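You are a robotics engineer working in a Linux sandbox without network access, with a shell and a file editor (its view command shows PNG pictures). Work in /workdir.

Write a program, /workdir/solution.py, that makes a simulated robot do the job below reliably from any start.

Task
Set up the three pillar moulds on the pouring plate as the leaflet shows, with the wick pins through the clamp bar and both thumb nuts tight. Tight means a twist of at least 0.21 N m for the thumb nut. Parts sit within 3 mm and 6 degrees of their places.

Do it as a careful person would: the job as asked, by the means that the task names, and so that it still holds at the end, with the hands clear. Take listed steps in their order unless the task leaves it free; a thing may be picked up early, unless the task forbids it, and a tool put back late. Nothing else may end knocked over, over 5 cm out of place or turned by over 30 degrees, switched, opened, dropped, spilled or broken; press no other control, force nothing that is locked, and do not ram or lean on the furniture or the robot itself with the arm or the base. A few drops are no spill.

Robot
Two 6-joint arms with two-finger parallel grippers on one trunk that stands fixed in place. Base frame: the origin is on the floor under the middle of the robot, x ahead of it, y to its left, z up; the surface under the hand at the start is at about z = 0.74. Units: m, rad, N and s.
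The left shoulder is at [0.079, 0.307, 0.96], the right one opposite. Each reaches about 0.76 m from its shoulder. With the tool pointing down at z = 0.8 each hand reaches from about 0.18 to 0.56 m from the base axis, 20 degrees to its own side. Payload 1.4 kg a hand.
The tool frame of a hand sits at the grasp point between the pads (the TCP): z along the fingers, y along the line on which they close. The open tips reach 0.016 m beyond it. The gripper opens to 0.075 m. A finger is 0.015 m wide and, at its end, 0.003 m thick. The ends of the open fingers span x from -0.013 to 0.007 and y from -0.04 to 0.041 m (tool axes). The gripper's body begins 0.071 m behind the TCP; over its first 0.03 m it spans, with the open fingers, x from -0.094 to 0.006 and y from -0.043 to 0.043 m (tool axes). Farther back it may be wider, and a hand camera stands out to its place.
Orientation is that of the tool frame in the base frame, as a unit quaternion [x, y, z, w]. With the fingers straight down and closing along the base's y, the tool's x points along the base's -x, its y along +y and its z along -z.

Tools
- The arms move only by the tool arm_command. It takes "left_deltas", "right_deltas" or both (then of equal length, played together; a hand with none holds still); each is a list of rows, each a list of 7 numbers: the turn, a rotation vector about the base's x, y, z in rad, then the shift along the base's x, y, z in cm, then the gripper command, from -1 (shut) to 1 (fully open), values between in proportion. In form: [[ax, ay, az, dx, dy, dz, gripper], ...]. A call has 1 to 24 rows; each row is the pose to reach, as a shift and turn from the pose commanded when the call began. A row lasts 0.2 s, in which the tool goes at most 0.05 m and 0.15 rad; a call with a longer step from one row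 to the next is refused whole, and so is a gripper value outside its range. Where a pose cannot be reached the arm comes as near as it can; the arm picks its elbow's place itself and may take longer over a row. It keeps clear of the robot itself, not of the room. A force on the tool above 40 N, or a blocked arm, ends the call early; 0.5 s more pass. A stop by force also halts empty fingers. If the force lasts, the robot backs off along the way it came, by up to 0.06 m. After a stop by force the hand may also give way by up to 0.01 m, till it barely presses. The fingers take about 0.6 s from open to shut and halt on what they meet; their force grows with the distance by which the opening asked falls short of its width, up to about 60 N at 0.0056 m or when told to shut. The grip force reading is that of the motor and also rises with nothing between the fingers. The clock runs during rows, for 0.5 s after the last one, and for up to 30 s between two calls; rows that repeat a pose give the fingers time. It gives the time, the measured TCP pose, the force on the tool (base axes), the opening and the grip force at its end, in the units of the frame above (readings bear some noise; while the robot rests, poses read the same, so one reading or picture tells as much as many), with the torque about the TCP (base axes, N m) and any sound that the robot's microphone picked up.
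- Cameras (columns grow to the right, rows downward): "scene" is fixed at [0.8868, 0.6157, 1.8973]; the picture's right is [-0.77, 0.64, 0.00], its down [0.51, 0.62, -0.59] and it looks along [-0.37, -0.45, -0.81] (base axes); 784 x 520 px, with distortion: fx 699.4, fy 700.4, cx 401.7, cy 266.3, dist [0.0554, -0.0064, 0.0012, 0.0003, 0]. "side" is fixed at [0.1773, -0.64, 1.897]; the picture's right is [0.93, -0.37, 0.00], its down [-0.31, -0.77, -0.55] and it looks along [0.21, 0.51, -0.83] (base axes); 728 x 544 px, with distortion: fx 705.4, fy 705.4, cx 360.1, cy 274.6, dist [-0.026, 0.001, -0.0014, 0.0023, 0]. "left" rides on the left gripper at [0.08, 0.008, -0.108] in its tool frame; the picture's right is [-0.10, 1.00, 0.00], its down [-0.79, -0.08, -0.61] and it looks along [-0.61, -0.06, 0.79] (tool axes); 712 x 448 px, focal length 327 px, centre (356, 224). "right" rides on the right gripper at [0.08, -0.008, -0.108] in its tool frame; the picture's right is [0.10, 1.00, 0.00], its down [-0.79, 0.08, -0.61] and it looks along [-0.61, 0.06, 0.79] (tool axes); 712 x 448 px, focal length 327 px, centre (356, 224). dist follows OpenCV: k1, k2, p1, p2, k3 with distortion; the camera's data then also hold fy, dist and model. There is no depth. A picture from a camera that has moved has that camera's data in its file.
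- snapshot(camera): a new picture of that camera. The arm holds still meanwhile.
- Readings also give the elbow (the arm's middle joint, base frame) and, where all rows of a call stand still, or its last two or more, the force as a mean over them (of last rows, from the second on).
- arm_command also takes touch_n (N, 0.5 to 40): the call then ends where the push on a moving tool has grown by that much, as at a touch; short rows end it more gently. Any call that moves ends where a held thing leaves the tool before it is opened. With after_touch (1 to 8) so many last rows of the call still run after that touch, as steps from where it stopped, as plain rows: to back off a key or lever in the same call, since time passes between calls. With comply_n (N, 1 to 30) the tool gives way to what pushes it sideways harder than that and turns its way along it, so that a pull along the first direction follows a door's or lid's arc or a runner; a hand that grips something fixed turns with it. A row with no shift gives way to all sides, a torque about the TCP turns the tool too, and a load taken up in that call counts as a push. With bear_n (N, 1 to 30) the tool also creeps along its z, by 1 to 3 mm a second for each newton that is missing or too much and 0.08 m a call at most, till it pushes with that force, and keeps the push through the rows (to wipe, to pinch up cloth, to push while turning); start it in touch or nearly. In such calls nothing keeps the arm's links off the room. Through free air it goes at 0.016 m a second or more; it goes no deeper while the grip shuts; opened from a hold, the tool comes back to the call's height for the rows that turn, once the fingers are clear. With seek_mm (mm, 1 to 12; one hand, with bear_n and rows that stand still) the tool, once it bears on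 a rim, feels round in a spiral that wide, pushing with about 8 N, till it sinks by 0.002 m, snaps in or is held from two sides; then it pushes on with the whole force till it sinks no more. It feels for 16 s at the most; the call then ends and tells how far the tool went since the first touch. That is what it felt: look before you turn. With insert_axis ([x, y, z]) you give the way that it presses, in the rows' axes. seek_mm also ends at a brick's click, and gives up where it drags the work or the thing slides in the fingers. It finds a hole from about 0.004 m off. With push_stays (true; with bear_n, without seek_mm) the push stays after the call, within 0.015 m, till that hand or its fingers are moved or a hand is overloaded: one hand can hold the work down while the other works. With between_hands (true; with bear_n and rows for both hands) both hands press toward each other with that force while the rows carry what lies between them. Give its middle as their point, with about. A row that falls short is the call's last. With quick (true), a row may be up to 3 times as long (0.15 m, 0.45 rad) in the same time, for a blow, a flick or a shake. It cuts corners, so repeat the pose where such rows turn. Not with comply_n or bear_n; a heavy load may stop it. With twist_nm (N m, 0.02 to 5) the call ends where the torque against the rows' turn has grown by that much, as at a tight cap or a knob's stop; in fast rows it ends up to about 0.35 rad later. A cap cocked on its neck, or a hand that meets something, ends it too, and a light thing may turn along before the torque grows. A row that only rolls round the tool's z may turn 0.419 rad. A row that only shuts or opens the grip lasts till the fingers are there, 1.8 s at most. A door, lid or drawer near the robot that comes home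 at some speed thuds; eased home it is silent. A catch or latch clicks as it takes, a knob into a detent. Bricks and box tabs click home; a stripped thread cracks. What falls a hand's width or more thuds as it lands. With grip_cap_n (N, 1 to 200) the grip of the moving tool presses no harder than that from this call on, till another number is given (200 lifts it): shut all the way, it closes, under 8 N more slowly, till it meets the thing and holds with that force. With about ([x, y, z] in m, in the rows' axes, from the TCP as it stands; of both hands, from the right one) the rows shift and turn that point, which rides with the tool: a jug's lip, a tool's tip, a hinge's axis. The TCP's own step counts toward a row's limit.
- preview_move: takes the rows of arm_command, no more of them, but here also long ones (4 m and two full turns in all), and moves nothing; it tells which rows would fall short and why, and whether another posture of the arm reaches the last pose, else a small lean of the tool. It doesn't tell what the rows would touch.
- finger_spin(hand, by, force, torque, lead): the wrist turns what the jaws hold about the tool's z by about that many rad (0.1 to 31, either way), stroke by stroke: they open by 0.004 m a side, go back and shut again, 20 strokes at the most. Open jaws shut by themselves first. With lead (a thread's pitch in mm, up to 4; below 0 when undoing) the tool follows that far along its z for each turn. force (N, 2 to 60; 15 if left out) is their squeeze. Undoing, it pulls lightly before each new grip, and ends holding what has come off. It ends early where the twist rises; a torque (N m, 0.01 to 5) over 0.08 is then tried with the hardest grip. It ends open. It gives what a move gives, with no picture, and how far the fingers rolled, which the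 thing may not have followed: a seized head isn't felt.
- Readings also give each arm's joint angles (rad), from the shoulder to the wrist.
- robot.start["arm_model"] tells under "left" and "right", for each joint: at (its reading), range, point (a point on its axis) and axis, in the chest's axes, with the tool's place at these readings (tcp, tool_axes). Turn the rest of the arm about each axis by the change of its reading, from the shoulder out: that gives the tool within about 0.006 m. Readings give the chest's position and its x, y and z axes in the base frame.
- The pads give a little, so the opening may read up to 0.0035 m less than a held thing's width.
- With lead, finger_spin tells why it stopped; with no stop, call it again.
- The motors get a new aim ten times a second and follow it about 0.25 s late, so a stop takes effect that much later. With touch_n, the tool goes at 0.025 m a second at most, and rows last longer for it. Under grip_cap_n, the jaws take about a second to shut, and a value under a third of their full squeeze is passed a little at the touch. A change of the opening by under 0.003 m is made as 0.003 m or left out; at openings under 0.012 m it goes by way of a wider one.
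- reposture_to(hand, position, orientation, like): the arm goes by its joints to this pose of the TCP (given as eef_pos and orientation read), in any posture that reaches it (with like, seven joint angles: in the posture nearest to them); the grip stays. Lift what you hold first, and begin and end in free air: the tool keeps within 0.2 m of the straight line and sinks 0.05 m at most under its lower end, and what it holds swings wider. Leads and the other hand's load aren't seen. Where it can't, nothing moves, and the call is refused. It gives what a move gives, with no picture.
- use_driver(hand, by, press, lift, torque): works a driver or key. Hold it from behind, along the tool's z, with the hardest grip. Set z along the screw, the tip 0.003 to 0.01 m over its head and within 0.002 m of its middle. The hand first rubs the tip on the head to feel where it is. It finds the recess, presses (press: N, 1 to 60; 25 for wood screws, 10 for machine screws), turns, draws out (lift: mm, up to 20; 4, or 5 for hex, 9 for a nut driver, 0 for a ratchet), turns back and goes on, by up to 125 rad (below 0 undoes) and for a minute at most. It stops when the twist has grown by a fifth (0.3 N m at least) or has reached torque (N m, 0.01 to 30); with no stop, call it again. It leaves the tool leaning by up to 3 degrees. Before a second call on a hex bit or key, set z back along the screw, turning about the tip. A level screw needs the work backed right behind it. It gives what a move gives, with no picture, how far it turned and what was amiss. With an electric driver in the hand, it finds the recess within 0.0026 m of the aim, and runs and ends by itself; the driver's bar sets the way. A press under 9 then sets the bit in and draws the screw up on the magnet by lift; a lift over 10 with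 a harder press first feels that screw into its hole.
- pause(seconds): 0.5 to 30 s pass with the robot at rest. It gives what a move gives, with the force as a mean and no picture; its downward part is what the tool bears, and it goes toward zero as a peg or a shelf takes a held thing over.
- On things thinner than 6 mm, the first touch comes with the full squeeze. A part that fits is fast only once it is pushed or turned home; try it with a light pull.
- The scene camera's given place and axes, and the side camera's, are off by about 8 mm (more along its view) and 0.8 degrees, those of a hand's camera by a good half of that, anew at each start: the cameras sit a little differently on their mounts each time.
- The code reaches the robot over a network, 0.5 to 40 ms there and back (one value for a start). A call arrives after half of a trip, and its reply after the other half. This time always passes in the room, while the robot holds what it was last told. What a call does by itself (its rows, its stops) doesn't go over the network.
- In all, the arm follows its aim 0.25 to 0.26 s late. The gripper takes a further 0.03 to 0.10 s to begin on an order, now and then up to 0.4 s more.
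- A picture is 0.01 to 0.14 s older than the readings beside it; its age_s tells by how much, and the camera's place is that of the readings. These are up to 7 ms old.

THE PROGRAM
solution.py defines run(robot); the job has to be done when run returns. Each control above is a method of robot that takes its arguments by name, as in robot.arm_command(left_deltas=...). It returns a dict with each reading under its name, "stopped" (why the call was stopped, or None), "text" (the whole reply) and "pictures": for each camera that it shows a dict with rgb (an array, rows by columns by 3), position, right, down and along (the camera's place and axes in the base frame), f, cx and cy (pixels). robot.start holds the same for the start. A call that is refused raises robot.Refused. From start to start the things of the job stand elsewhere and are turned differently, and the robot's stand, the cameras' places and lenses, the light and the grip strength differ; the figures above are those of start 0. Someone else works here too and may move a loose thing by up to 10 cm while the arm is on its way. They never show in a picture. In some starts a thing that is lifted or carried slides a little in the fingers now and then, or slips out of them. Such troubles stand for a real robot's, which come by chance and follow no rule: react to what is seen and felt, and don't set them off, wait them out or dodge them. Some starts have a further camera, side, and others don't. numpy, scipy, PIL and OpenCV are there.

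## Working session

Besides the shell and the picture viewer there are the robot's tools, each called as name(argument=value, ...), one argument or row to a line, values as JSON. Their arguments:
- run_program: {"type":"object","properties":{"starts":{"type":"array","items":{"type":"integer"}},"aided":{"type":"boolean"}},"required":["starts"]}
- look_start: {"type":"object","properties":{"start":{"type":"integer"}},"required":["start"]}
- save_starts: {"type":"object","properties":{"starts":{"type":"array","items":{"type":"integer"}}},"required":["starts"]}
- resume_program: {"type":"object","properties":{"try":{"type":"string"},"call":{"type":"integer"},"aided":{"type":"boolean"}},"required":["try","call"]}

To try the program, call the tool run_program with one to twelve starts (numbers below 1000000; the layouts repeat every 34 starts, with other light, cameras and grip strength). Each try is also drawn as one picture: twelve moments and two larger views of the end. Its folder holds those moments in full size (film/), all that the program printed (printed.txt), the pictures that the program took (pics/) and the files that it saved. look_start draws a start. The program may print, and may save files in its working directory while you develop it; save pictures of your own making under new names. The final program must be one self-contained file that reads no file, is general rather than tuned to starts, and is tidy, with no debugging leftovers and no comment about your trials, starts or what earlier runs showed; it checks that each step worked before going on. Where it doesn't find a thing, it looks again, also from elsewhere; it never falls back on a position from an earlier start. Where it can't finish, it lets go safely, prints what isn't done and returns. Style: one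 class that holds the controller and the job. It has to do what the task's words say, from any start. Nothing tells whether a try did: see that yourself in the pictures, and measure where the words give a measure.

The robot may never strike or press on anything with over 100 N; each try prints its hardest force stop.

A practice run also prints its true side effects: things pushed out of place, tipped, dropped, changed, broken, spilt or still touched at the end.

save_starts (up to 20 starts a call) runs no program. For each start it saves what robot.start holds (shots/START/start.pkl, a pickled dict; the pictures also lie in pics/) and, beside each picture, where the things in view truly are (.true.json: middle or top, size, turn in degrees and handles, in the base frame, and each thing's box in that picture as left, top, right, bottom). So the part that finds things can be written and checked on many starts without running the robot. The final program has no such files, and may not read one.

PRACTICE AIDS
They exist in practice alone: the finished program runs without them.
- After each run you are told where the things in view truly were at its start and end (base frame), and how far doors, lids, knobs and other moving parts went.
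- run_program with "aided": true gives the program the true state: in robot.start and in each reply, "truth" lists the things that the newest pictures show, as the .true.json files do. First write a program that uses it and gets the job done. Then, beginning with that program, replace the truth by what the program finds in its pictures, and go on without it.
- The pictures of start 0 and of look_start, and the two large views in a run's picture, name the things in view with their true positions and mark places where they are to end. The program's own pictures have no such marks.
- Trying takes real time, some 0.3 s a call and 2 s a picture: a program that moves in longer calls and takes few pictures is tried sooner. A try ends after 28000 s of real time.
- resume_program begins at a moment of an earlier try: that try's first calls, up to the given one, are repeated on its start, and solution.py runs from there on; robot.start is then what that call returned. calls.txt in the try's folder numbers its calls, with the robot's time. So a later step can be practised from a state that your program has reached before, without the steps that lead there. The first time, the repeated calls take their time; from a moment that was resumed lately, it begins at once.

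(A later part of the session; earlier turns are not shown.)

```bash
cd /workdir; cat src/c_vision.py
```

```text
    # ---- Seeing ----

    def view(self, arm, picture):
        """Prepares a hand camera's picture. The small error of the arm's model is partly new in each."""
        keep = .7 * np.exp(-np.linalg.norm(gap(arm.seen_at, arm.reading) * [1, 1, 1, 200, 200, 200]) / 50)
        block = arm.tool.block
        arm.tool.T = twist(keep * gap(np.eye(4), arm.tool.T))
        self.P[block] *= keep
        self.P[:, block] *= keep
        self.P[block, block] += (1 - keep ** 2) * spread(.5, .5, .12, .12)
        arm.seen_at = arm.reading
        image = cv2.GaussianBlur(picture['rgb'].astype(np.float32), (0, 0), .5)
        gx, gy = (cv2.Sobel(image, cv2.CV_32F, dx, 1 - dx) / 8 for dx in (1, 0))
        xx, xy, yy = (gx * gx).sum(2), (gx * gy).sum(2), (gy * gy).sum(2)
        grain = cv2.GaussianBlur(np.dstack([xx - yy, 2 * xy]) / (xx + yy + 8 ** 2)[..., None], (0, 0), 1.8)
        return Record(arm=arm, image=image, grain=grain, f=picture['f'], centre=np.array([picture['cx'], picture['cy']]) - .5,
                      hand=gripper(round(arm.opening) + (arm.load is not None)))

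    @staticmethod
    def pixels(view, points):
        return view.f * points[..., :2] / np.maximum(points[..., 2:], 1) + view.centre

    @staticmethod
    def inside(view, uv, margin=3):
        return ((uv > margin) & (uv < np.array(view.image.shape[1::-1]) - 1 - margin)).all(-1)

    def blockers(self, view, thing=None):
        """What may hide a thing: shapes with their poses in the camera's frame."""
        back = inv(self.where(view.arm.camera))
        other = self.other(view.arm)
        return [(t.shape, back @ self.where(t)) for t in self.things if t is not thing] + [
            (view.hand, inv(view.arm.camera.T)), (gripper(round(other.opening)), back @ self.where(other.tool))]

    def outline(self, view, shape, blockers, T):
        """The visible edge samples of a shape at pose T in the camera's frame, and which share of it they are."""
        eye, edges = inv(T)[:3, 3], [shape.edges]
        for radius, z0, z1, x in shape.rods:
            out = eye[:2] - [x, 0]
            if np.linalg.norm(out) > 1.05 * radius:
                for angle in np.arctan2(out[1], out[0]) + np.array([-1, 1]) * np.arccos(radius / np.linalg.norm(out)):
                    foot = [x + radius * np.cos(angle), radius * np.sin(angle)]
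                    edges.append(line([*foot, z0], [*foot, z1], 3.))
        edges = np.vstack(edges)
        if shape is not view.hand:
            edges = edges[~hidden(shape, edges[:, :3], eye)]
        points = put(T, edges[:, :3])
        shown = (points[:, 2] > 20) & self.inside(view, self.pixels(view, points))
        rays = points / np.linalg.norm(points, axis=1)[:, None]
        for other, U in blockers:
            middle = put(U, other.middle)[0]
            near = shown & (np.linalg.norm(np.cross(rays, middle), axis=1) < other.radius + 3)
            if near.any():
                shown[near] = ~hidden(other, put(inv(U), points[near]), inv(U)[:3, 3])
        edges, points = edges[shown], points[shown]
        along = 10 * (self.pixels(view, points + .1 * edges[:, 3:6] @ T[:3, :3].T) - self.pixels(view, points))
        scale = np.linalg.norm(along, axis=1) + 1e-9
        return Record(points=edges[:, :3], normals=along[:, ::-1] * [-1, 1] / scale[:, None],
                      weights=np.minimum(scale * edges[:, 6] / 3, 1), share=shown.mean() if len(shown) else 0)

    def slopes(self, view, edge, T):
        """How each sample moves across its edge in the picture as the shape moves in its own axes."""
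        points = put(T, edge.points)
        across = view.f / points[:, 2:] * np.c_[edge.normals, -(edge.normals * points[:, :2]).sum(1) / points[:, 2]]
        across = across @ T[:3, :3]
        return self.pixels(view, points), np.c_[across, np.cross(edge.points, across)]

    @staticmethod
    def ridges(view, uv, normals, reach):
        """Colour steps along each sample's normal: their distances and how clear they are."""
        offsets = np.arange(-reach - 1, reach + 1.1, .5)
        grid = uv[:, None] + offsets[:, None] * normals[:, None]
        lines = [cv2.remap(view.image, (grid + k * normals[:, None, ::-1] * [1, -1]).astype(np.float32), None,
                           cv2.INTER_CUBIC, borderMode=cv2.BORDER_REPLICATE) for k in (-1, 0, 1)]
        profile = sum(lines) / 3
        slope = np.linalg.norm(profile[:, 2:] - profile[:, :-2], axis=2)
        a, b, c = slope[:, :-2], slope[:, 1:-1], slope[:, 2:]
        askew = np.linalg.norm(lines[2] - lines[0], axis=2)[:, 2:-2] / 2
        clear = np.where((b > a) & (b >= c) & (b > 3), b ** 2 / (b ** 2 + 7 ** 2 + 6 * askew ** 2), 0)
        best = np.argsort(-clear, 1)[:, :5]
        places = offsets[2:-2] + .25 * (a - c) / np.minimum(a - 2 * b + c, -1e-6)
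        return np.take_along_axis(places, best, 1), np.take_along_axis(clear, best, 1)

    def fit(self, view, trace, T, S, x):
        """Draws an outline onto the picture's edges, from T moved by x on, with S as the prior covariance of x."""
        result = Record(score=0., x=x, size=0., share=0.)
        for widths in ((2.5, 2.5, 2, 1.6, 1.3), (1.2, 1, .8, .7, .7, .7)):
            U = T @ twist(x)
            edge = trace(U)
            if edge.weights.sum() < 6:
                return result
            start = self.pixels(view, put(U, edge.points))
            places, clear = self.ridges(view, start, edge.normals, int(3 * widths[0]))
            for width in widths:
                uv, J = self.slopes(view, edge, T @ twist(x))
                off = places - ((uv - start) * edge.normals).sum(1)[:, None]
                match = clear * np.exp(-.5 * (off / width) ** 2)
                total = match.sum(1)
                weights = edge.weights * total / (total + .3)
                H = J.T @ (J * weights[:, None]) / (1.3 * width) ** 2
                pull = J.T @ (edge.weights * (match * off).sum(1) / (total + .3)) / (1.3 * width) ** 2 + H @ x
                x = S @ np.linalg.solve(np.eye(6) + H @ S, pull)
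        parallel = (edge.normals @ edge.normals.T) ** 16 @ edge.weights     # so that no one straight edge makes the score
        score = np.average(total / (total + .3), weights=edge.weights / (parallel + 3) ** .75)
        return Record(score=score, x=x, H=H, pull=pull, size=edge.weights.sum(), share=edge.share)

    def rate(self, view, edge, poses):
        """How well the grain of the picture runs along an outline at each of many poses."""
        some = slice(None, None, 1 + len(edge.points) // 90)
        nx, ny = edge.normals[some].T
        grain = cv2.remap(view.grain, self.pixels(view, put(poses, edge.points[some])).astype(np.float32), None, cv2.INTER_LINEAR)
        return (grain[..., 0] * (nx * nx - ny * ny) + grain[..., 1] * 2 * nx * ny) @ edge.weights[some] / edge.weights[some].sum()

    def doubt(self, view, edge, T, S):
        """By how many pixels an outline may be off."""
        J = self.slopes(view, edge, T)[1]
        return np.sqrt(np.einsum('ij,jk,ik->i', J, S, J).mean()) if edge.weights.sum() > 6 else 0

    def hunt(self, view, trace, T, S):
        """The best fit of an outline whose pose is T give or take S; trace gives the outline for a pose."""
        edge = trace(T)
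        starts, doubt = [np.zeros(6)], self.doubt(view, edge, T, S)
        if doubt > 2.2:
            J = self.slopes(view, edge, T)[1]
            values, vectors = np.linalg.eigh(S)
            root = vectors * np.sqrt(np.maximum(values, 0))
            X = 1.3 * self.dice.standard_normal((int(min(300 * doubt, 8000)), 6)) @ root.T
            for jitter in (.3, .15, .07):
                elite = X[np.argsort(-self.rate(view, edge, T @ twist(X)))[:40]]
                X = np.vstack([elite, np.repeat(elite, 25, 0) + jitter * self.dice.standard_normal((1000, 6)) @ root.T])
            for x in X[np.argsort(-self.rate(view, edge, T @ twist(X)))[:300]]:
                if len(starts) < 4 and all(np.std(J @ (x - s)) > 2 for s in starts):
                    starts.append(x)
        return max((self.fit(view, trace, T, S, x) for x in starts), key=lambda f: f.score)

    def expect(self, view, node):
        """A node's pose in the camera's frame, how that changes with the state, and its covariance."""
        (W, J), (C, JC) = self.locate(node), self.locate(view.arm.camera)
        G = J - adjoint(inv(W) @ C) @ JC
        return inv(C) @ W, G, G @ self.P @ G.T

    def accept(self, G, found, bias):
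        """Feeds a fit to the filter, allowing for a bias, in mm, that all its edges share."""
        soften = inv(np.eye(6) + found.H @ spread(bias, bias, bias / 2, bias / 2))
        self.correct(G, soften @ found.H, soften @ found.pull)

    def see_fingers(self, view):
        """Measures from the open fingers how the camera sits on its mount."""
        camera = view.arm.camera
        T = inv(camera.T)
        G = np.zeros((6, len(self.P)))
        G[:, camera.block] = -adjoint(camera.T)
        found = self.hunt(view, partial(self.outline, view, view.hand, []), T, G @ self.P @ G.T)
        if found.score > .55:
            self.accept(G, found, .5)
        return found.score > .55

    def measure(self, view, thing):
        """Fits one thing to the picture. Returns the score, or None where too little of it shows."""
        T, G, S = self.expect(view, thing)
        trace = partial(self.outline, view, thing.shape, self.blockers(view, thing))
        share = trace(T).share
        if share < (.25 if thing.shape.radius < 100 else .05):
            return None
        slack = self.slack(thing) * (share > .2)
        found = self.hunt(view, trace, T, S + slack)
        if thing.parent is not None and not thing.placed and thing is not self.plate and found.score < view.arm.clarity:
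            wide = 12 * slack + spread(0, 2 + thing.shape.middle[2] / 5 * (thing is view.arm.load), 2, 0)
            slid = self.hunt(view, trace, T, S + wide)
            found, slack = (slid, wide) if slid.score > found.score + .03 else (found, slack)
        if found.size < 15:
            return None
        score = found.score / view.arm.clarity + FAINT * (thing is self.plate)
        if score > GOOD:
            view.arm.clarity += .04 * (found.score - view.arm.clarity)
            blur = inv(found.H + 1e-6 * np.eye(6)) + spread(.3, .3, .2, .2)
            if found.x @ np.linalg.solve(S + blur, found.x) > 14:
                self.P[thing.block, thing.block] += 4 * slack
            self.accept(G, found, np.linalg.norm(T[:3, 3]) / 1500)
        return score

    def align(self, view, things):
        """Where the camera's own pose is in doubt, fits all standing things as one."""
        T, G, S = self.expect(view, things[0])
        members = [(t.shape, self.blockers(view, t), inv(self.where(things[0])) @ self.where(t)) for t in things]

        def trace(U):
            edges = [self.outline(view, shape, [(s, U @ inv(T) @ B) for s, B in blockers[:-2]] + blockers[-2:], U @ link)
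                     for shape, blockers, link in members]
            return Record(points=np.vstack([put(link, e.points) for e, (_, _, link) in zip(edges, members)]), share=1.,
                          normals=np.vstack([e.normals for e in edges]), weights=np.concatenate([e.weights for e in edges]))

        if self.doubt(view, trace(T), T, S) > 3:
            found = self.hunt(view, trace, T, S)
            if found.score < .64 * view.arm.clarity or found.size < 60:
                return False
            self.accept(G, found, .7)
        return True

    def slack(self, thing):
        """How far a thing may have shifted since the last picture: on the board, or between the fingers."""
        if thing.placed:
            return np.zeros((6, 6))
        if thing.parent is None or thing.parent is self.plate:
            return self.resting(1, 1, thing.T)
        A = adjoint(inv(thing.T) @ pose(PAD))
        return A @ np.diag(np.square([1, .2, 1, .2 * DEG, 1.5 * DEG, .3 * DEG])) @ A.T

    def study(self, view):
        """Measures every thing near the camera, the most prominent first. Returns whether the picture fits as a whole."""
        eye, load = self.where(view.arm.camera)[:3, 3], view.arm.load
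        if load is not None and load.shape.soft:
            load.shape = squeezed(self.kit[load.name], (view.arm.opening + .6) / load.shape.width)
        for thing in self.things:
            thing.score, thing.distance = None, np.linalg.norm(self.where(thing)[:3, 3] - eye)
        near = sorted((t for t in self.things if t.distance < 330 + 2 * t.shape.radius), key=lambda t: t.distance / t.shape.radius)
        standing = [t for t in near if t.parent is None or t.parent is self.plate]
        if standing and not self.align(view, standing):
            return False
        for thing in near:
            thing.score = self.measure(view, thing)
        scores = [t.score for t in standing if t.score is not None]
        if len(scores) > 1 and np.percentile(scores, 70) < GOOD * .9:
            return False
        for thing in near:
            if thing.parent is None and thing is not self.plate and thing.name not in self.strayed and (thing.score or 1) < GOOD / 2:
                self.forget(thing)
        return True

    def tinted(self, view, name, T):
        """Whether the picture has a part's colour where the part would be."""
        uv = self.pixels(view, put(T, self.kit[name].tone))
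        uv = uv[self.inside(view, uv)].astype(int)
        if not len(uv):
            return False
        hue, saturation, _ = cv2.cvtColor(np.median(view.image[uv[:, 1], uv[:, 0]], 0)[None, None] / 255, cv2.COLOR_RGB2HSV)[0, 0]
        if name not in HUES:
            return saturation < .45
        return saturation > .3 and abs((hue - HUES[name] + 180) % 360 - 180) < 22

    def picture(self, arm):
        return self.robot.snapshot(camera=arm.hand)['pictures'][arm.hand]

    def look(self, arm):
        """Takes and studies a picture; where it fits badly, another one, with less trust in the hand's and the plate's pose."""
        for again in (True, False):
            view = self.view(arm, self.picture(arm))
            if not arm.mounted and arm.opening > OPEN - 2:
                arm.mounted = self.see_fingers(view)
            view.aligned = self.study(view)
            if view.aligned or not again:
                return view
            self.P[arm.tool.block, arm.tool.block] += spread(6, 6, 1.5, 1.5)
            if self.plate is not None and self.plate.parent is None:
                self.P[self.plate.block, self.plate.block] += spread(4, 0, 0, 2)
            self.play(arm, [arm.aim])

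    # ---- Finding ----

    def leads(self, view, name, spots, rests, anywhere):
        """The most promising poses of a kind of part within 30 mm of the spots, in any of some poses of rest."""
        shape, hands, back = self.kit[name], self.blockers(view)[-2:], inv(self.where(view.arm.camera))
        grid, leads = np.mgrid[-30:31:3, -30:31:3, :1].reshape(3, -1).T, []
        for spot in spots:
            shifts = twist(np.c_[grid, 0 * grid][anywhere | self.vacant(spot + grid)])
            for rest in rests if len(shifts) else ():
                W = shifted(rest, spot)
                edge = self.outline(view, shape, hands, back @ W)
                if edge.share > .3 and edge.weights.sum() > 12:
                    rates = self.rate(view, edge, back @ shifts @ W)
                    leads.append((rates.max(), shifts[rates.argmax()] @ W))
        best, count = [], 24 if anywhere else 8
        for _, W in sorted(leads, key=lambda lead: -lead[0])[:5 * count]:
            if sum(np.linalg.norm((W - other)[:3, 3]) < 15 for other in best) < count / 4 and self.tinted(view, name, back @ W):
                best.append(W)
        return best[:count]

    def scan(self, view, name, spots, yaws):
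        """Fits of a kind of part that stands on the board near one of the spots."""
        camera, J = self.locate(view.arm.camera)
        trace, finds = partial(self.outline, view, self.kit[name], self.blockers(view)), []
        for W in self.leads(view, name, spots, [pose(yaw=yaw) for yaw in yaws], False):
            T = inv(camera) @ W
            G = adjoint(inv(T)) @ J
            S = self.resting(2.5, np.ptp(yaws[:2]) / DEG / 2) + G @ self.P @ G.T * np.outer(*2 * [[0, 0, 1, 1, 1, 0]])
            fit = self.hunt(view, trace, T, S)
            if fit.score > min(.51, .82 * view.arm.clarity) and fit.share > (.35 if name == 'plate' else .5) and fit.size > 12:
                finds.append(Record(name=name, fit=fit, merit=fit.score, seen=T @ twist(fit.x), W=upright(W @ twist(fit.x)), S=self.resting(3, 3)))
        return finds

    def scan_fallen(self, view, name, spots):
        """Fits of a kind of part that has fallen over or onto something, made of edges that no known thing explains."""
        shape, back, known = self.kit[name], inv(self.where(view.arm.camera)), np.zeros(view.image.shape[:2])
        for thing in self.things:
            T = back @ self.where(thing)
            for uv in self.pixels(view, put(T, self.outline(view, thing.shape, self.blockers(view, thing), T).points)):
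                cv2.circle(known, uv.round().astype(int).tolist(), 2, 1, -1)
        view = Record(**{**vars(view), 'grain': view.grain * (1 - .7 * known[..., None]).astype(np.float32)})
        rests = [lying(shape, yaw, lean, np.pi / 2 if lean > 1 else self.dice.uniform(0, 2 * np.pi))
                 for lean in shape.leans for yaw in np.arange(0, 360, 10) * DEG]
        trace, finds, A = partial(self.outline, view, shape, self.blockers(view)), [], adjoint(pose(shape.middle))
        for W in self.leads(view, name, spots, rests, True):
            T = back @ W
            ray = np.r_[inv(T)[:3, 3] - shape.middle, 0, 0, 0] / 20
            fit = self.hunt(view, trace, T, A @ spread(2.5, 2.5, 6, 10 * bool(shape.sides)) @ A.T + np.outer(ray, ray))
            W, T = W @ twist(fit.x), T @ twist(fit.x)
            if fit.score > .8 * view.arm.clarity and fit.share > .5 and fit.size > 12 and put(W, shape.cloud)[:, 2].min() > BOARD - 12:
                u, v = self.pixels(view, put(T, trace(T).points)).round().astype(int).T
                S = A @ spread(4, 4, 12, 10 * bool(shape.sides)) @ A.T + np.outer(ray, ray)
                finds.append(Record(name=name, merit=fit.score * (1 - known[v, u].mean()), W=W, S=S @ inv(np.eye(6) + fit.H @ S / 100)))
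        return [find for find in finds if find.merit > .68 * view.arm.clarity]

    def shows(self, thing):
        """Whether a thing shows clearly from two more sides."""
        scores = []
        for turns in ((-1, -.6), (.6, 1)):
            if min(scores, default=1) > GOOD and self.peer(put(self.where(thing), thing.shape.middle)[0], turns) and thing.score:
                scores.append(thing.score)
        return bool(scores) and np.mean(scores) > SURE and min(scores) > GOOD

    def confirm(self, finds):
        """Takes the best few of some doubtful fits as things, if a closer look bears them out."""
        tried = []
        for find in sorted(finds, key=lambda f: -f.merit):
            middle = put(find.W, self.kit[find.name].middle)[0]
            if find.name in self.missing() and len(tried) < 4 and all(np.linalg.norm(middle - other) > 15 for other in tried):
                tried.append(middle)
                thing = self.add_thing(find.name, find.W, find.S)
                if not self.shows(thing):
                    self.things = [t for t in self.things if t is not thing]

    def vacant(self, points, margin=8, skip=None):
        """Whether points lie clear of the known things' footprints."""
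        free = np.ones(len(points), bool)
        for thing in self.things:
            if thing.parent is None and thing is not skip:
                sides = ConvexHull(put(self.where(thing), thing.shape.cloud)[:, :2]).equations
                free &= (points[:, :2] @ sides[:, :2].T + sides[:, 2]).max(1) > margin
        return free

    def missing(self):
        return [name for name, count in NEEDED.items() if sum(t.name == name for t in self.things) < count]

    def adopt(self, view, finds):
        """Takes the best of the fits as the things that are missing."""
        for find in sorted(finds, key=lambda f: -f.fit.score):
            W = self.where(view.arm.camera) @ find.seen
            if find.name in self.missing() and self.vacant(W[None, :3, 3])[0]:
                T, G, _ = self.expect(view, self.add_thing(find.name, upright(W), self.resting(30, 20)))
                find.fit.pull = find.fit.H @ gap(np.eye(4), inv(T) @ find.seen)
                self.accept(G, find.fit, .4)

    def peer(self, point, turns=(-.5, 0, .5), hands=HANDS):
        """Looks at a point of the board from above all things, with the hand that gets there best."""
        options = []
        for arm in (self.arms[hand] for hand in hands):
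            out = np.arctan2(*(point - arm.points[0])[1::-1])
            for tilt in np.arange(0, 51, 10) * DEG:
                poses = np.array([pose(point, pointing(tilt, out + turn)) @ pose([10, 0, -200 / np.cos(tilt)]) for turn in turns])
                options += [(cost + 2 * tilt, arm, T) for cost, T in zip(self.strain(arm, poses), poses) if cost < np.inf]
        for _, arm, T in sorted(options, key=lambda option: option[0])[:4]:
            arm.grip = OPEN if arm.load is None else arm.grip
            if self.reach(arm, T):
                return self.look(arm)
        return None

    def find_plate(self, askew=12):
        """Searches for the plate, which lies across the robot's way give or take so many degrees."""
        def fits(point, spots):
            view = self.peer(point, hands=HANDS[:1])
            yaws = np.add.outer([-90, 90], np.arange(-askew, askew + 1, 3)) * DEG
            return view, [find for way in yaws if view for find in self.scan(view, 'plate', point + spots, way)]

        for x, y in ((460, 170), (460, 310), (460, 30), (580, 170), (380, 170), (580, 310), (580, 30)):
            finds = fits(np.array([x, y, BOARD]), np.mgrid[-60:121:60, -120:121:60, :1].reshape(3, -1).T)[1]
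            if finds:
                self.adopt(*fits(max(finds, key=lambda find: find.merit).W[:3, 3], np.zeros((1, 3))))
            if 'plate' not in self.missing():
                return self.things[-1]
        raise RuntimeError('the pouring plate is not to be seen')

    def find_plate_again(self):
        if self.peer(self.where(self.plate)[:3, 3]) and (self.plate.score or 0) < SURE + FAINT:
            rack = [t for t in self.things if t is self.plate or t.parent is self.plate]
            self.things = [t for t in self.things if not any(t is part for part in rack)]
            try:
                self.plate = self.find_plate(30)
            finally:
                self.things += [t for t in rack if t.parent is not None or t is self.plate]
            for thing in rack:
                thing.parent = thing.parent and self.plate
        self.plate.astray = False

    def in_sight(self, view, points):
        """Which points of the base frame a picture shows, well inside its frame and not too far off."""
        camera = self.where(view.arm.camera)
        seen = put(inv(camera), points)
        shown = (seen[:, 2] > 20) & self.inside(view, self.pixels(view, seen), 22) & (np.linalg.norm(seen, axis=1) < 400)
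        for shape, U in self.blockers(view):
            shown &= ~hidden(shape, put(inv(U), seen), inv(U)[:3, 3])
        return shown

    def search(self, view, spots, fallen):
        """Searches a picture near the spots for the missing parts. Every kind gets a trial where any has been found."""
        def standing(spots):
            return [find for name in self.missing() for find in self.scan(view, name, spots, self.headings(name))]

        finds = standing(spots[spots[:, 2] < BOARD + 1])
        finds += standing(np.unique([[*find.W[:2, 3].round(-1), BOARD] for find in finds], axis=0))
        self.adopt(view, [find for find in finds if find.merit > .97 * view.arm.clarity or not fallen])
        if fallen:
            self.confirm([find for find in finds if self.vacant(find.W[None, :3, 3])[0]]
                         + [find for name in self.missing() for find in self.scan_fallen(view, name, spots)])

    def find(self, near, fallen=True):
        """Searches the board and the top of the rack for the loose parts that are missing, from the point near outward."""
        tiles = put(self.site, np.mgrid[-360:361:60, -210:91:60, :1].reshape(3, -1).T) * [1, 1, 0] + [0, 0, BOARD]
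        top = 121 if 'clamp bar on' in self.done else 26
        tiles = np.vstack([tiles, put(self.where(self.plate), line([-170, 0, top], [170, 0, top], 48)[:, :3])])
        for turns in ((-.5, 0, .5), (-1.3, -1, 1, 1.3)):
            unseen, point = np.ones(len(tiles), bool), np.r_[near[:2], BOARD]
            while self.missing() and unseen.any():
                view = self.peer(point, turns + self.dice.uniform(-.2, .2, 1))
                if view and view.aligned:
                    shown = self.in_sight(view, tiles + [0, 0, 20])
                    self.search(view, tiles[shown], fallen)
                    unseen &= ~shown
                unseen &= np.linalg.norm(tiles - point, axis=1) > 45
                costs = np.linalg.norm(tiles - point, axis=1) + .5 * np.linalg.norm(tiles - near, axis=1)
                first = tiles[np.where(unseen, costs, np.inf).argmin()]
                point = tiles[unseen & (np.linalg.norm(tiles - first, axis=1) < 130)].mean(0) if unseen.any() else point
                unseen &= (tiles != first).any(1) | (np.linalg.norm(first - point) < 45)
            fallen = True

    def headings(self, name):
        sides = self.kit[name].sides
        count = 45 if name == 'clamp bar' else 24 // sides if sides else 1
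        return heading(self.site) + np.arange(count) * 2 * np.pi / max(sides, 1) / count
```

```bash
cd /workdir; cat src/d_motion.py src/e_plan.py
```

```text
    # ---- Moving ----

    def command(self, arm, aims, **options):
        """One call with commanded poses as its rows. Returns whether the arm got through them all."""
        steps = gap(arm.aim, aims)
        rows = np.c_[steps[:, 3:], steps[:, :3] / 10, np.full(len(steps), 2 * arm.grip / OPEN - 1)]
        self.reply = self.robot.arm_command(**{arm.hand + '_deltas': rows.tolist()}, **options)
        stop = self.reply['stopped'] or ''
        short = any('reach' in key for key in self.reply)
        arm.aim, arm.adrift = aims[-1], arm.adrift or short
        for each in self.arms.values():
            self.read(each)
            if stop:
                each.aim, each.adrift = each.reading, True
        for each in self.arms.values():
            if each.load is not None and (each.opening < .6 * each.held or each is arm and 'left the tool' in stop and not self.holds(arm)):
                thing, each.load = each.load, None
                self.forget(thing)
                self.shaken = True
                raise RuntimeError(f'the {thing.name} slipped out of the fingers')
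        require(not stop or 'torque grew' in stop, f'the {arm.hand} arm was stopped')
        return not stop and not short

    def holds(self, arm):
        self.study(self.view(arm, self.picture(arm)))
        return seen(arm.load)

    def play(self, arm, aims, **options):
        """Plays commanded poses, in as many rows and calls as they take."""
        rows, last = [], arm.aim
        for aim in aims:
            step = gap(last, aim)
            count = 1 + int(max(np.linalg.norm(step[:3]) / 48, np.linalg.norm(step[3:]) / .145) / (3 if 'quick' in options else 1))
            rows += [moved(last, step * (i + 1) / count) for i in range(count)]
            last = aim
        return all(self.command(arm, chunk, **options) for chunk in np.array_split(np.array(rows), (len(rows) + 23) // 24))

    def drive(self, arm, path, free=True, wrench=np.zeros(6), **options):
        """Leads the joints along a path, with each command ahead of its joint by the joint's friction.

        free: nothing is touched on the way, so that what is missing at the end tells of the arm's lag.
        wrench: the force and torque (N, N mm) that the tool is to exert at the end.
        """
        commands, sense, last = [], np.zeros(6), arm.q
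        extra = wrench @ self.forward(arm, path[-1])[1] / 1000 / STIFFNESS
        for i, q in enumerate(path):
            sense = np.where(np.abs(q - last) > 7e-4, np.sign(q - last), sense)
            commands.append(q + arm.sag + sense * arm.friction + extra * min(1, (i + 1) / min(len(path), 4)))
            last = q
        aims = self.forward(arm, np.clip(commands + commands[-1:] * (len(path) > 2), *arm.limits))[0]
        done = self.play(arm, aims, **options)
        if done and free:
            arm.sag = np.clip(arm.sag + .35 * (last - arm.q), -.06, .06)
            arm.friction = np.clip(arm.friction + .06 * sense * (last - arm.q), FRICTION / 3, FRICTION * 2)
        return done

    def glide(self, arm, T, pace=15, **options):
        """Moves the tool straight to the true pose T, by so many mm a row."""
        now = self.where(arm.tool)
        step = gap(now, T)
        count = 1 + int(max(np.linalg.norm(step[:3]) / pace, np.linalg.norm(step[3:]) / .08))
        path, leeway = self.joints_for(arm, np.array([moved(now, step * (i + 1) / count) for i in range(count)]), arm.q)
        return leeway[-1].min() > .01 and self.drive(arm, path, **options)

    def settle(self, arm, T, points, across, up=2.):
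        """Brings the tool to T, so that the given points of the tool frame are off by less than across and up."""
        for attempt in range(14):
            off = put(self.where(arm.tool), points) - put(T, points)
            if max(np.linalg.norm(off[:, :2], axis=1).max() / across, np.abs(off[:, 2]).max() / up) < 1 + attempt / 8:
                return True
            if not self.glide(arm, T):
                break
        return False

    def press(self, arm, T, point, force, rock=0.):
        """Leans on a point of the tool frame straight down with a force, and rocks it round the vertical, as the tool is held at T."""
        pivot, push = pose(put(T, point[None])[0]), np.array([0, 0, -force])
        yaws = rock * np.array([0, 0, 0, 0] + ([1, 1, 1, 0, -1, -1, -1, 0] * 2 if rock else []))
        path = self.joints_for(arm, np.array([pivot @ pose(yaw=yaw) @ inv(pivot) @ T for yaw in yaws]), arm.q)[0]
        return self.drive(arm, path, free=False, wrench=np.r_[push, np.cross(T[:3, :3] @ point, push)])

    def jaws(self, arm, opening, **options):
        arm.grip = min(opening, OPEN)
        self.play(arm, [arm.aim] * 2, **options)

    def surroundings(self, skip):
        """All that a hand has to keep clear of, as convex bodies and as points."""
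        things = [(t.shape, self.where(t)) for t in self.things if t is not skip]
        bodies = [carried(W, body) for shape, W in things for body, _ in shape.bodies] + [np.array([[0, 0, 1, BOARD]]), TRUNK]
        if self.site is not None:
            bodies.append(carried(self.site, LEAFLET))
        return Record(bodies=bodies, cloud=np.vstack([put(W, shape.cloud) for shape, W in things] + [np.zeros((1, 3))]))

    @staticmethod
    def room(poses, opening, load, around):
        """How far a hand and its load stay from the surroundings at each tool pose."""
        hand = gripper(round(opening))
        bodies, cloud = [faces + [0, 0, 0, 3 * (i > 3)] for i, faces in enumerate(hand.faces)], hand.cloud
        if load is not None:
            bodies += [carried(load.T, body) for body, _ in load.shape.bodies]
            cloud = np.vstack([cloud, put(load.T, load.shape.cloud)])
        middle, reach = (cloud.max(0) + cloud.min(0)) / 2, np.ptp(cloud, axis=0) / 2 + 35
        near = (points[(np.abs(points - middle) < reach).all(1)] for points in (put(inv(T), around.cloud) for T in poses))
        return np.minimum(apart(bodies, near), apart(around.bodies, (put(T, cloud) for T in poses)))

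    def lane(self, arm, goal, around):
        """The curve of joint angles that keeps a held part low and over bare board, where a fall does it the least harm."""
        load = arm.load
        first, last = self.true_pose(arm, np.array([arm.q, goal])) @ load.T
        ends = np.array([first[:3, 3], last[:3, 3]])

        def carrying(points):
            far = np.linalg.norm(points[:, None] - ends, axis=2)
            share = far[:, :1] / far.sum(1, keepdims=True)
            return twist(np.c_[points, share * gap(first, last)[3:]]) @ pose(turn=first[:3, :3]) @ inv(load.T), share

        grid = put(self.site, np.mgrid[-360:361:20, -180:61:20, 28:189:20].reshape(3, -1).T)
        points = np.vstack([ends, grid[np.linalg.norm(grid[:, None, :2] - ends[:, :2], axis=2).sum(1) < np.linalg.norm(ends[0] - ends[1]) + 160]])
        poses, share = carrying(points)
        able = self.joints_for(arm, poses, arm.q + share * (goal - arm.q))[1].min(1) > .03
        room = np.zeros(len(points))
        room[able] = self.room(poses[able], arm.opening, load, around)
        harm = sum(~self.vacant(points, load.shape.width / 2 + margin) for margin in (0, 12, 30))
        harm += np.abs(put(inv(self.site), points)[:, 1] + 70) > 80
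        cost = (1 + ((points[:, 2] - BOARD) / 50) ** 2) * (1 + harm) + 2e4 * np.exp(-np.maximum(room, 0) / 2.5)
        tree = KDTree(points)
        onward, nodes = dijkstra(tree.sparse_distance_matrix(tree, 36).multiply(cost), indices=1, return_predecessors=True)[1], [0]
        while onward[nodes[-1]] >= 0:
            nodes.append(onward[nodes[-1]])
        points = np.vstack([points[nodes], ends[1]])
        steps = np.linalg.norm(np.diff(points, axis=0), axis=1)
        poses, share = carrying(gaussian_filter1d(resample(points, steps, np.arange(-30, steps.sum() + 35, 5) / steps.sum()), 2, 0)[::2])
        return self.joints_for(arm, poses, arm.q + share * (goal - arm.q))[0]

    def curves(self, arm, goal, around):
        """Curves of joint angles to the goal, each with the room it needs and its pace: the lane for a load, then ever higher arches."""
        if arm.load is not None:
            yield self.lane(arm, goal, around), 11, 18
        ends, s = np.array([arm.q, goal]), np.linspace(0, 1, 41)[:, None]
        weights, poses = [1, 3, 3, 1] * s ** np.arange(4) * (1 - s) ** np.arange(3, -1, -1), self.true_pose(arm, ends)
        folded = np.c_[ends[:, :1], np.tile([-.1, 1.4, 1.3], (2, 1)), ends[:, 4:]]
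        raised = self.joints_for(arm, shifted(poses @ pose([0, 0, -20]), [0, 0, 60]), ends)[0]
        for up in (.28 * (folded - ends), raised - ends):
            for first, second in sorted(np.ndindex(6, 6), key=lambda pair: sum(pair) + max(pair)):
                yield np.clip(weights @ [arm.q, arm.q + first * up[0], goal + second * up[1], goal], *arm.limits), 20, 26

    def route(self, arm, goal):
        """The joint angles, row by row, of the first curve that leads clear of all things to the goal."""
        around, best = self.surroundings(arm.load), (-np.inf, None)
        around.bodies += [carried(self.where(self.other(arm).tool), faces + [0, 0, 0, 20]) for faces in gripper(OPEN).faces]
        for curve, margin, pace in self.curves(arm, goal, around):
            poses = self.true_pose(arm, curve)
            steps = np.linalg.norm(gap(poses[:-1], poses[1:]) * [1, 1, 1, 300, 300, 300], axis=1)
            length = np.r_[0, np.cumsum(steps)]
            room = self.room(poses, max(arm.grip, arm.opening), arm.load, around)
            need = np.minimum(margin, np.minimum(room[0] + .15 * length, room[-1] + .15 * (length[-1] - length)) - 2)
            spare = (room - need).min() if room.min() > min(3, room[0] - .5, room[-1] - .5) else -np.inf
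            if spare > best[0]:
                t = np.linspace(0, 1, 4 + int(length[-1] / pace))[1:]
                best = spare, resample(curve, steps, t * t * (3 - 2 * t))
            if spare > 0:
                break
        return best[1]

    def anchor(self, arm):
        """Commands an arm to where it is, since a stop or a row that fell short leaves its commanded pose unknown."""
        aim = arm.reading
        self.reply = self.robot.reposture_to(hand=arm.hand, position=(aim[:3, 3] / 1000).tolist(), like=self.reply[arm.hand + '_joint angles'],
                                             orientation=Rotation.from_matrix(aim[:3, :3]).as_quat().tolist())
        self.read(arm)
        arm.aim, arm.adrift, arm.sag = aim, False, np.zeros(6)

    def travel(self, arm, goal):
        """Takes an arm through free air to joint angles."""
        if arm.adrift:
            self.anchor(arm)
        path = self.route(arm, goal)
        return path is not None and self.drive(arm, path)

    def reach(self, arm, T):
        """Takes the tool through free air to the true pose T, with the other arm out of the way."""
        self.park(self.other(arm))
        goal, leeway = self.joints_for(arm, T)
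        return leeway.min() > .01 and self.travel(arm, goal)

    def park(self, arm):
        goal = np.array([-.7, -.1, 1.7, 1.35, 1.57, 0])
        return np.abs(arm.q - goal).max() < .1 or self.travel(arm, goal)

    # ---- Planning ----

    def strain(self, arm, poses):
        """How awkward tool poses are for an arm; infinite where it can't take them."""
        q, leeway = self.joints_for(arm, poses)
        cost = np.exp(-leeway / .15).sum(-1) + .08 * q[..., 5] ** 2 + .4 * (q[..., 4] - np.pi / 2) ** 2
        hand = put(self.forward(arm, q)[0], gripper(OPEN).cloud)
        clear = (hand @ TRUNK[:, :3].T - TRUNK[:, 3]).max(-1).min(-1)
        return np.where((leeway.min(-1) > (.06 if arm.load is None else .03)) & (clear > 6), cost + np.exp(-np.abs(clear) / 10), np.inf)

    def stance(self, arm, thing, W, link, rise, opening, margin=.3):
        """The best way for a hand to stand at a part's pose W: its cost, and the turn of the part that goes with it.

        link: the tool's pose in the part's frame. The hand also has to get rise above that and to back away, with a margin.
        At the part itself the fingers may graze what is near, if they hold it already or after mishaps.
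        """
        turns = alike(thing.shape)
        at = W @ turns @ link
        poses = np.array([at, shifted(at, [0, 0, rise]), at @ pose([0, 0, -BACK / 2]), at @ pose([0, 0, -BACK])])
        costs, best = self.strain(arm, poses.reshape(-1, 4, 4)).reshape(4, -1).max(0), (np.inf, None)
        around = self.surroundings(thing)
        for k in np.argsort(costs):
            if costs[k] >= best[0]:
                break
            room = self.room(poses[:, k], opening, None, around)
            if room[0] > (.3 - min(self.mishaps, 2.3) if arm.load is None else -2) and room[1:].min() > margin:
                best = min(best, (costs[k] + .1 * max(0, 8 - room.min()), turns[k]), key=lambda b: b[0])
        return best

    def setting(self, arm, W, rise):
        """The turn with which the held part is best set down at the pose W, or None where it cannot be."""
        return self.stance(arm, arm.load, W, inv(arm.load.T), rise, arm.load.shape.width + 6)[1]

    def grips(self, thing, source, tilts=TILTS, spare=18):
        """The ways in which a hand can take a part at a pose, the best first; after repeated mishaps, in a shuffled order."""
        shape, grips = thing.shape, []
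        opening = min(shape.width + (8 if shape.soft else spare), OPEN)
        for tilt, hold, arm in product(tilts, shape.holds, self.arms.values()):
            link = hold @ grip(shape, tilt)
            cost, turn = self.stance(arm, thing, source, link, 20, opening)
            if turn is not None and apart(gripper(opening).faces, [put(inv(link), shape.cloud)]) > 1:
                cost += 2 * abs(tilt) + np.hypot(hold[0, 3], hold[2, 3]) / 50 + self.dice.uniform(0, max(self.mishaps - 1, 0))
                grips.append(Record(cost=cost, arm=arm, link=link, turn=turn, opening=opening))
        return sorted(grips, key=lambda each: each.cost)

    def plan(self, thing, grips, goal, rise, margin=.3):
        """The best of the grips with which a part can also be set down at a pose."""
        best = Record(cost=np.inf)
        for each in grips:
            if each.cost < best.cost:
                cost = each.cost + self.stance(each.arm, thing, goal, each.link, rise, thing.shape.width + 6, margin)[0]
                best = Record(**{**vars(each), 'cost': cost}) if cost < best.cost else best
        return best

    def spots(self, thing, near):
        """Poses on the board where a part would have room, the nearest to a point first; at last, lying toward the robot."""
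        shape, places = thing.shape, put(self.site, np.mgrid[-330:331:30, -180:61:30, :1].reshape(3, -1).T) * [1, 1, 0] + [0, 0, BOARD]
        lies = [lying(shape, yaw * DEG, shape.leans[0], np.pi / 2) for yaw in (180, 150, 210, 120, 240, 90, 270) if shape.leans[0]]
        for rests, margin in (([pose(yaw=heading(self.site))], 30), (lies, 12)):
            for place, rest in product(places[np.argsort(np.linalg.norm(places - near, axis=1))], rests):
                cloud = put(shifted(rest, place), shape.cloud)
                if self.vacant(cloud, margin, thing).all() and np.abs(put(inv(self.site), cloud)[:, 0]).max() < 360:
                    yield shifted(rest, place)

    def swing(self, point):
        """The hand, its grip and the clockwise run of headings with which a nut at a point is best turned."""
        best = Record(value=-np.inf)
        for arm in self.arms.values():
            yaws = np.arctan2(*(point - arm.points[0])[1::-1]) - np.arange(-20, 21) * STEP
            for tilt in TILTS:
                link = grip(self.kit['thumb nut'], tilt)
                poses = np.array([pose(point, yaw=yaw) @ link for yaw in yaws])
                costs = np.maximum(self.strain(arm, poses), self.strain(arm, poses @ pose([0, 0, -30])))
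                for count in (4, 8, 12, 16, 20):
                    worst = np.lib.stride_tricks.sliding_window_view(costs, count + 1).max(1)
                    value = 1.5 * np.log(count) - worst.min() - 2 * tilt
                    if value > best.value:
                        best = Record(value=value, arm=arm, link=link, yaws=yaws[worst.argmin():][:count + 1])
        return best
```

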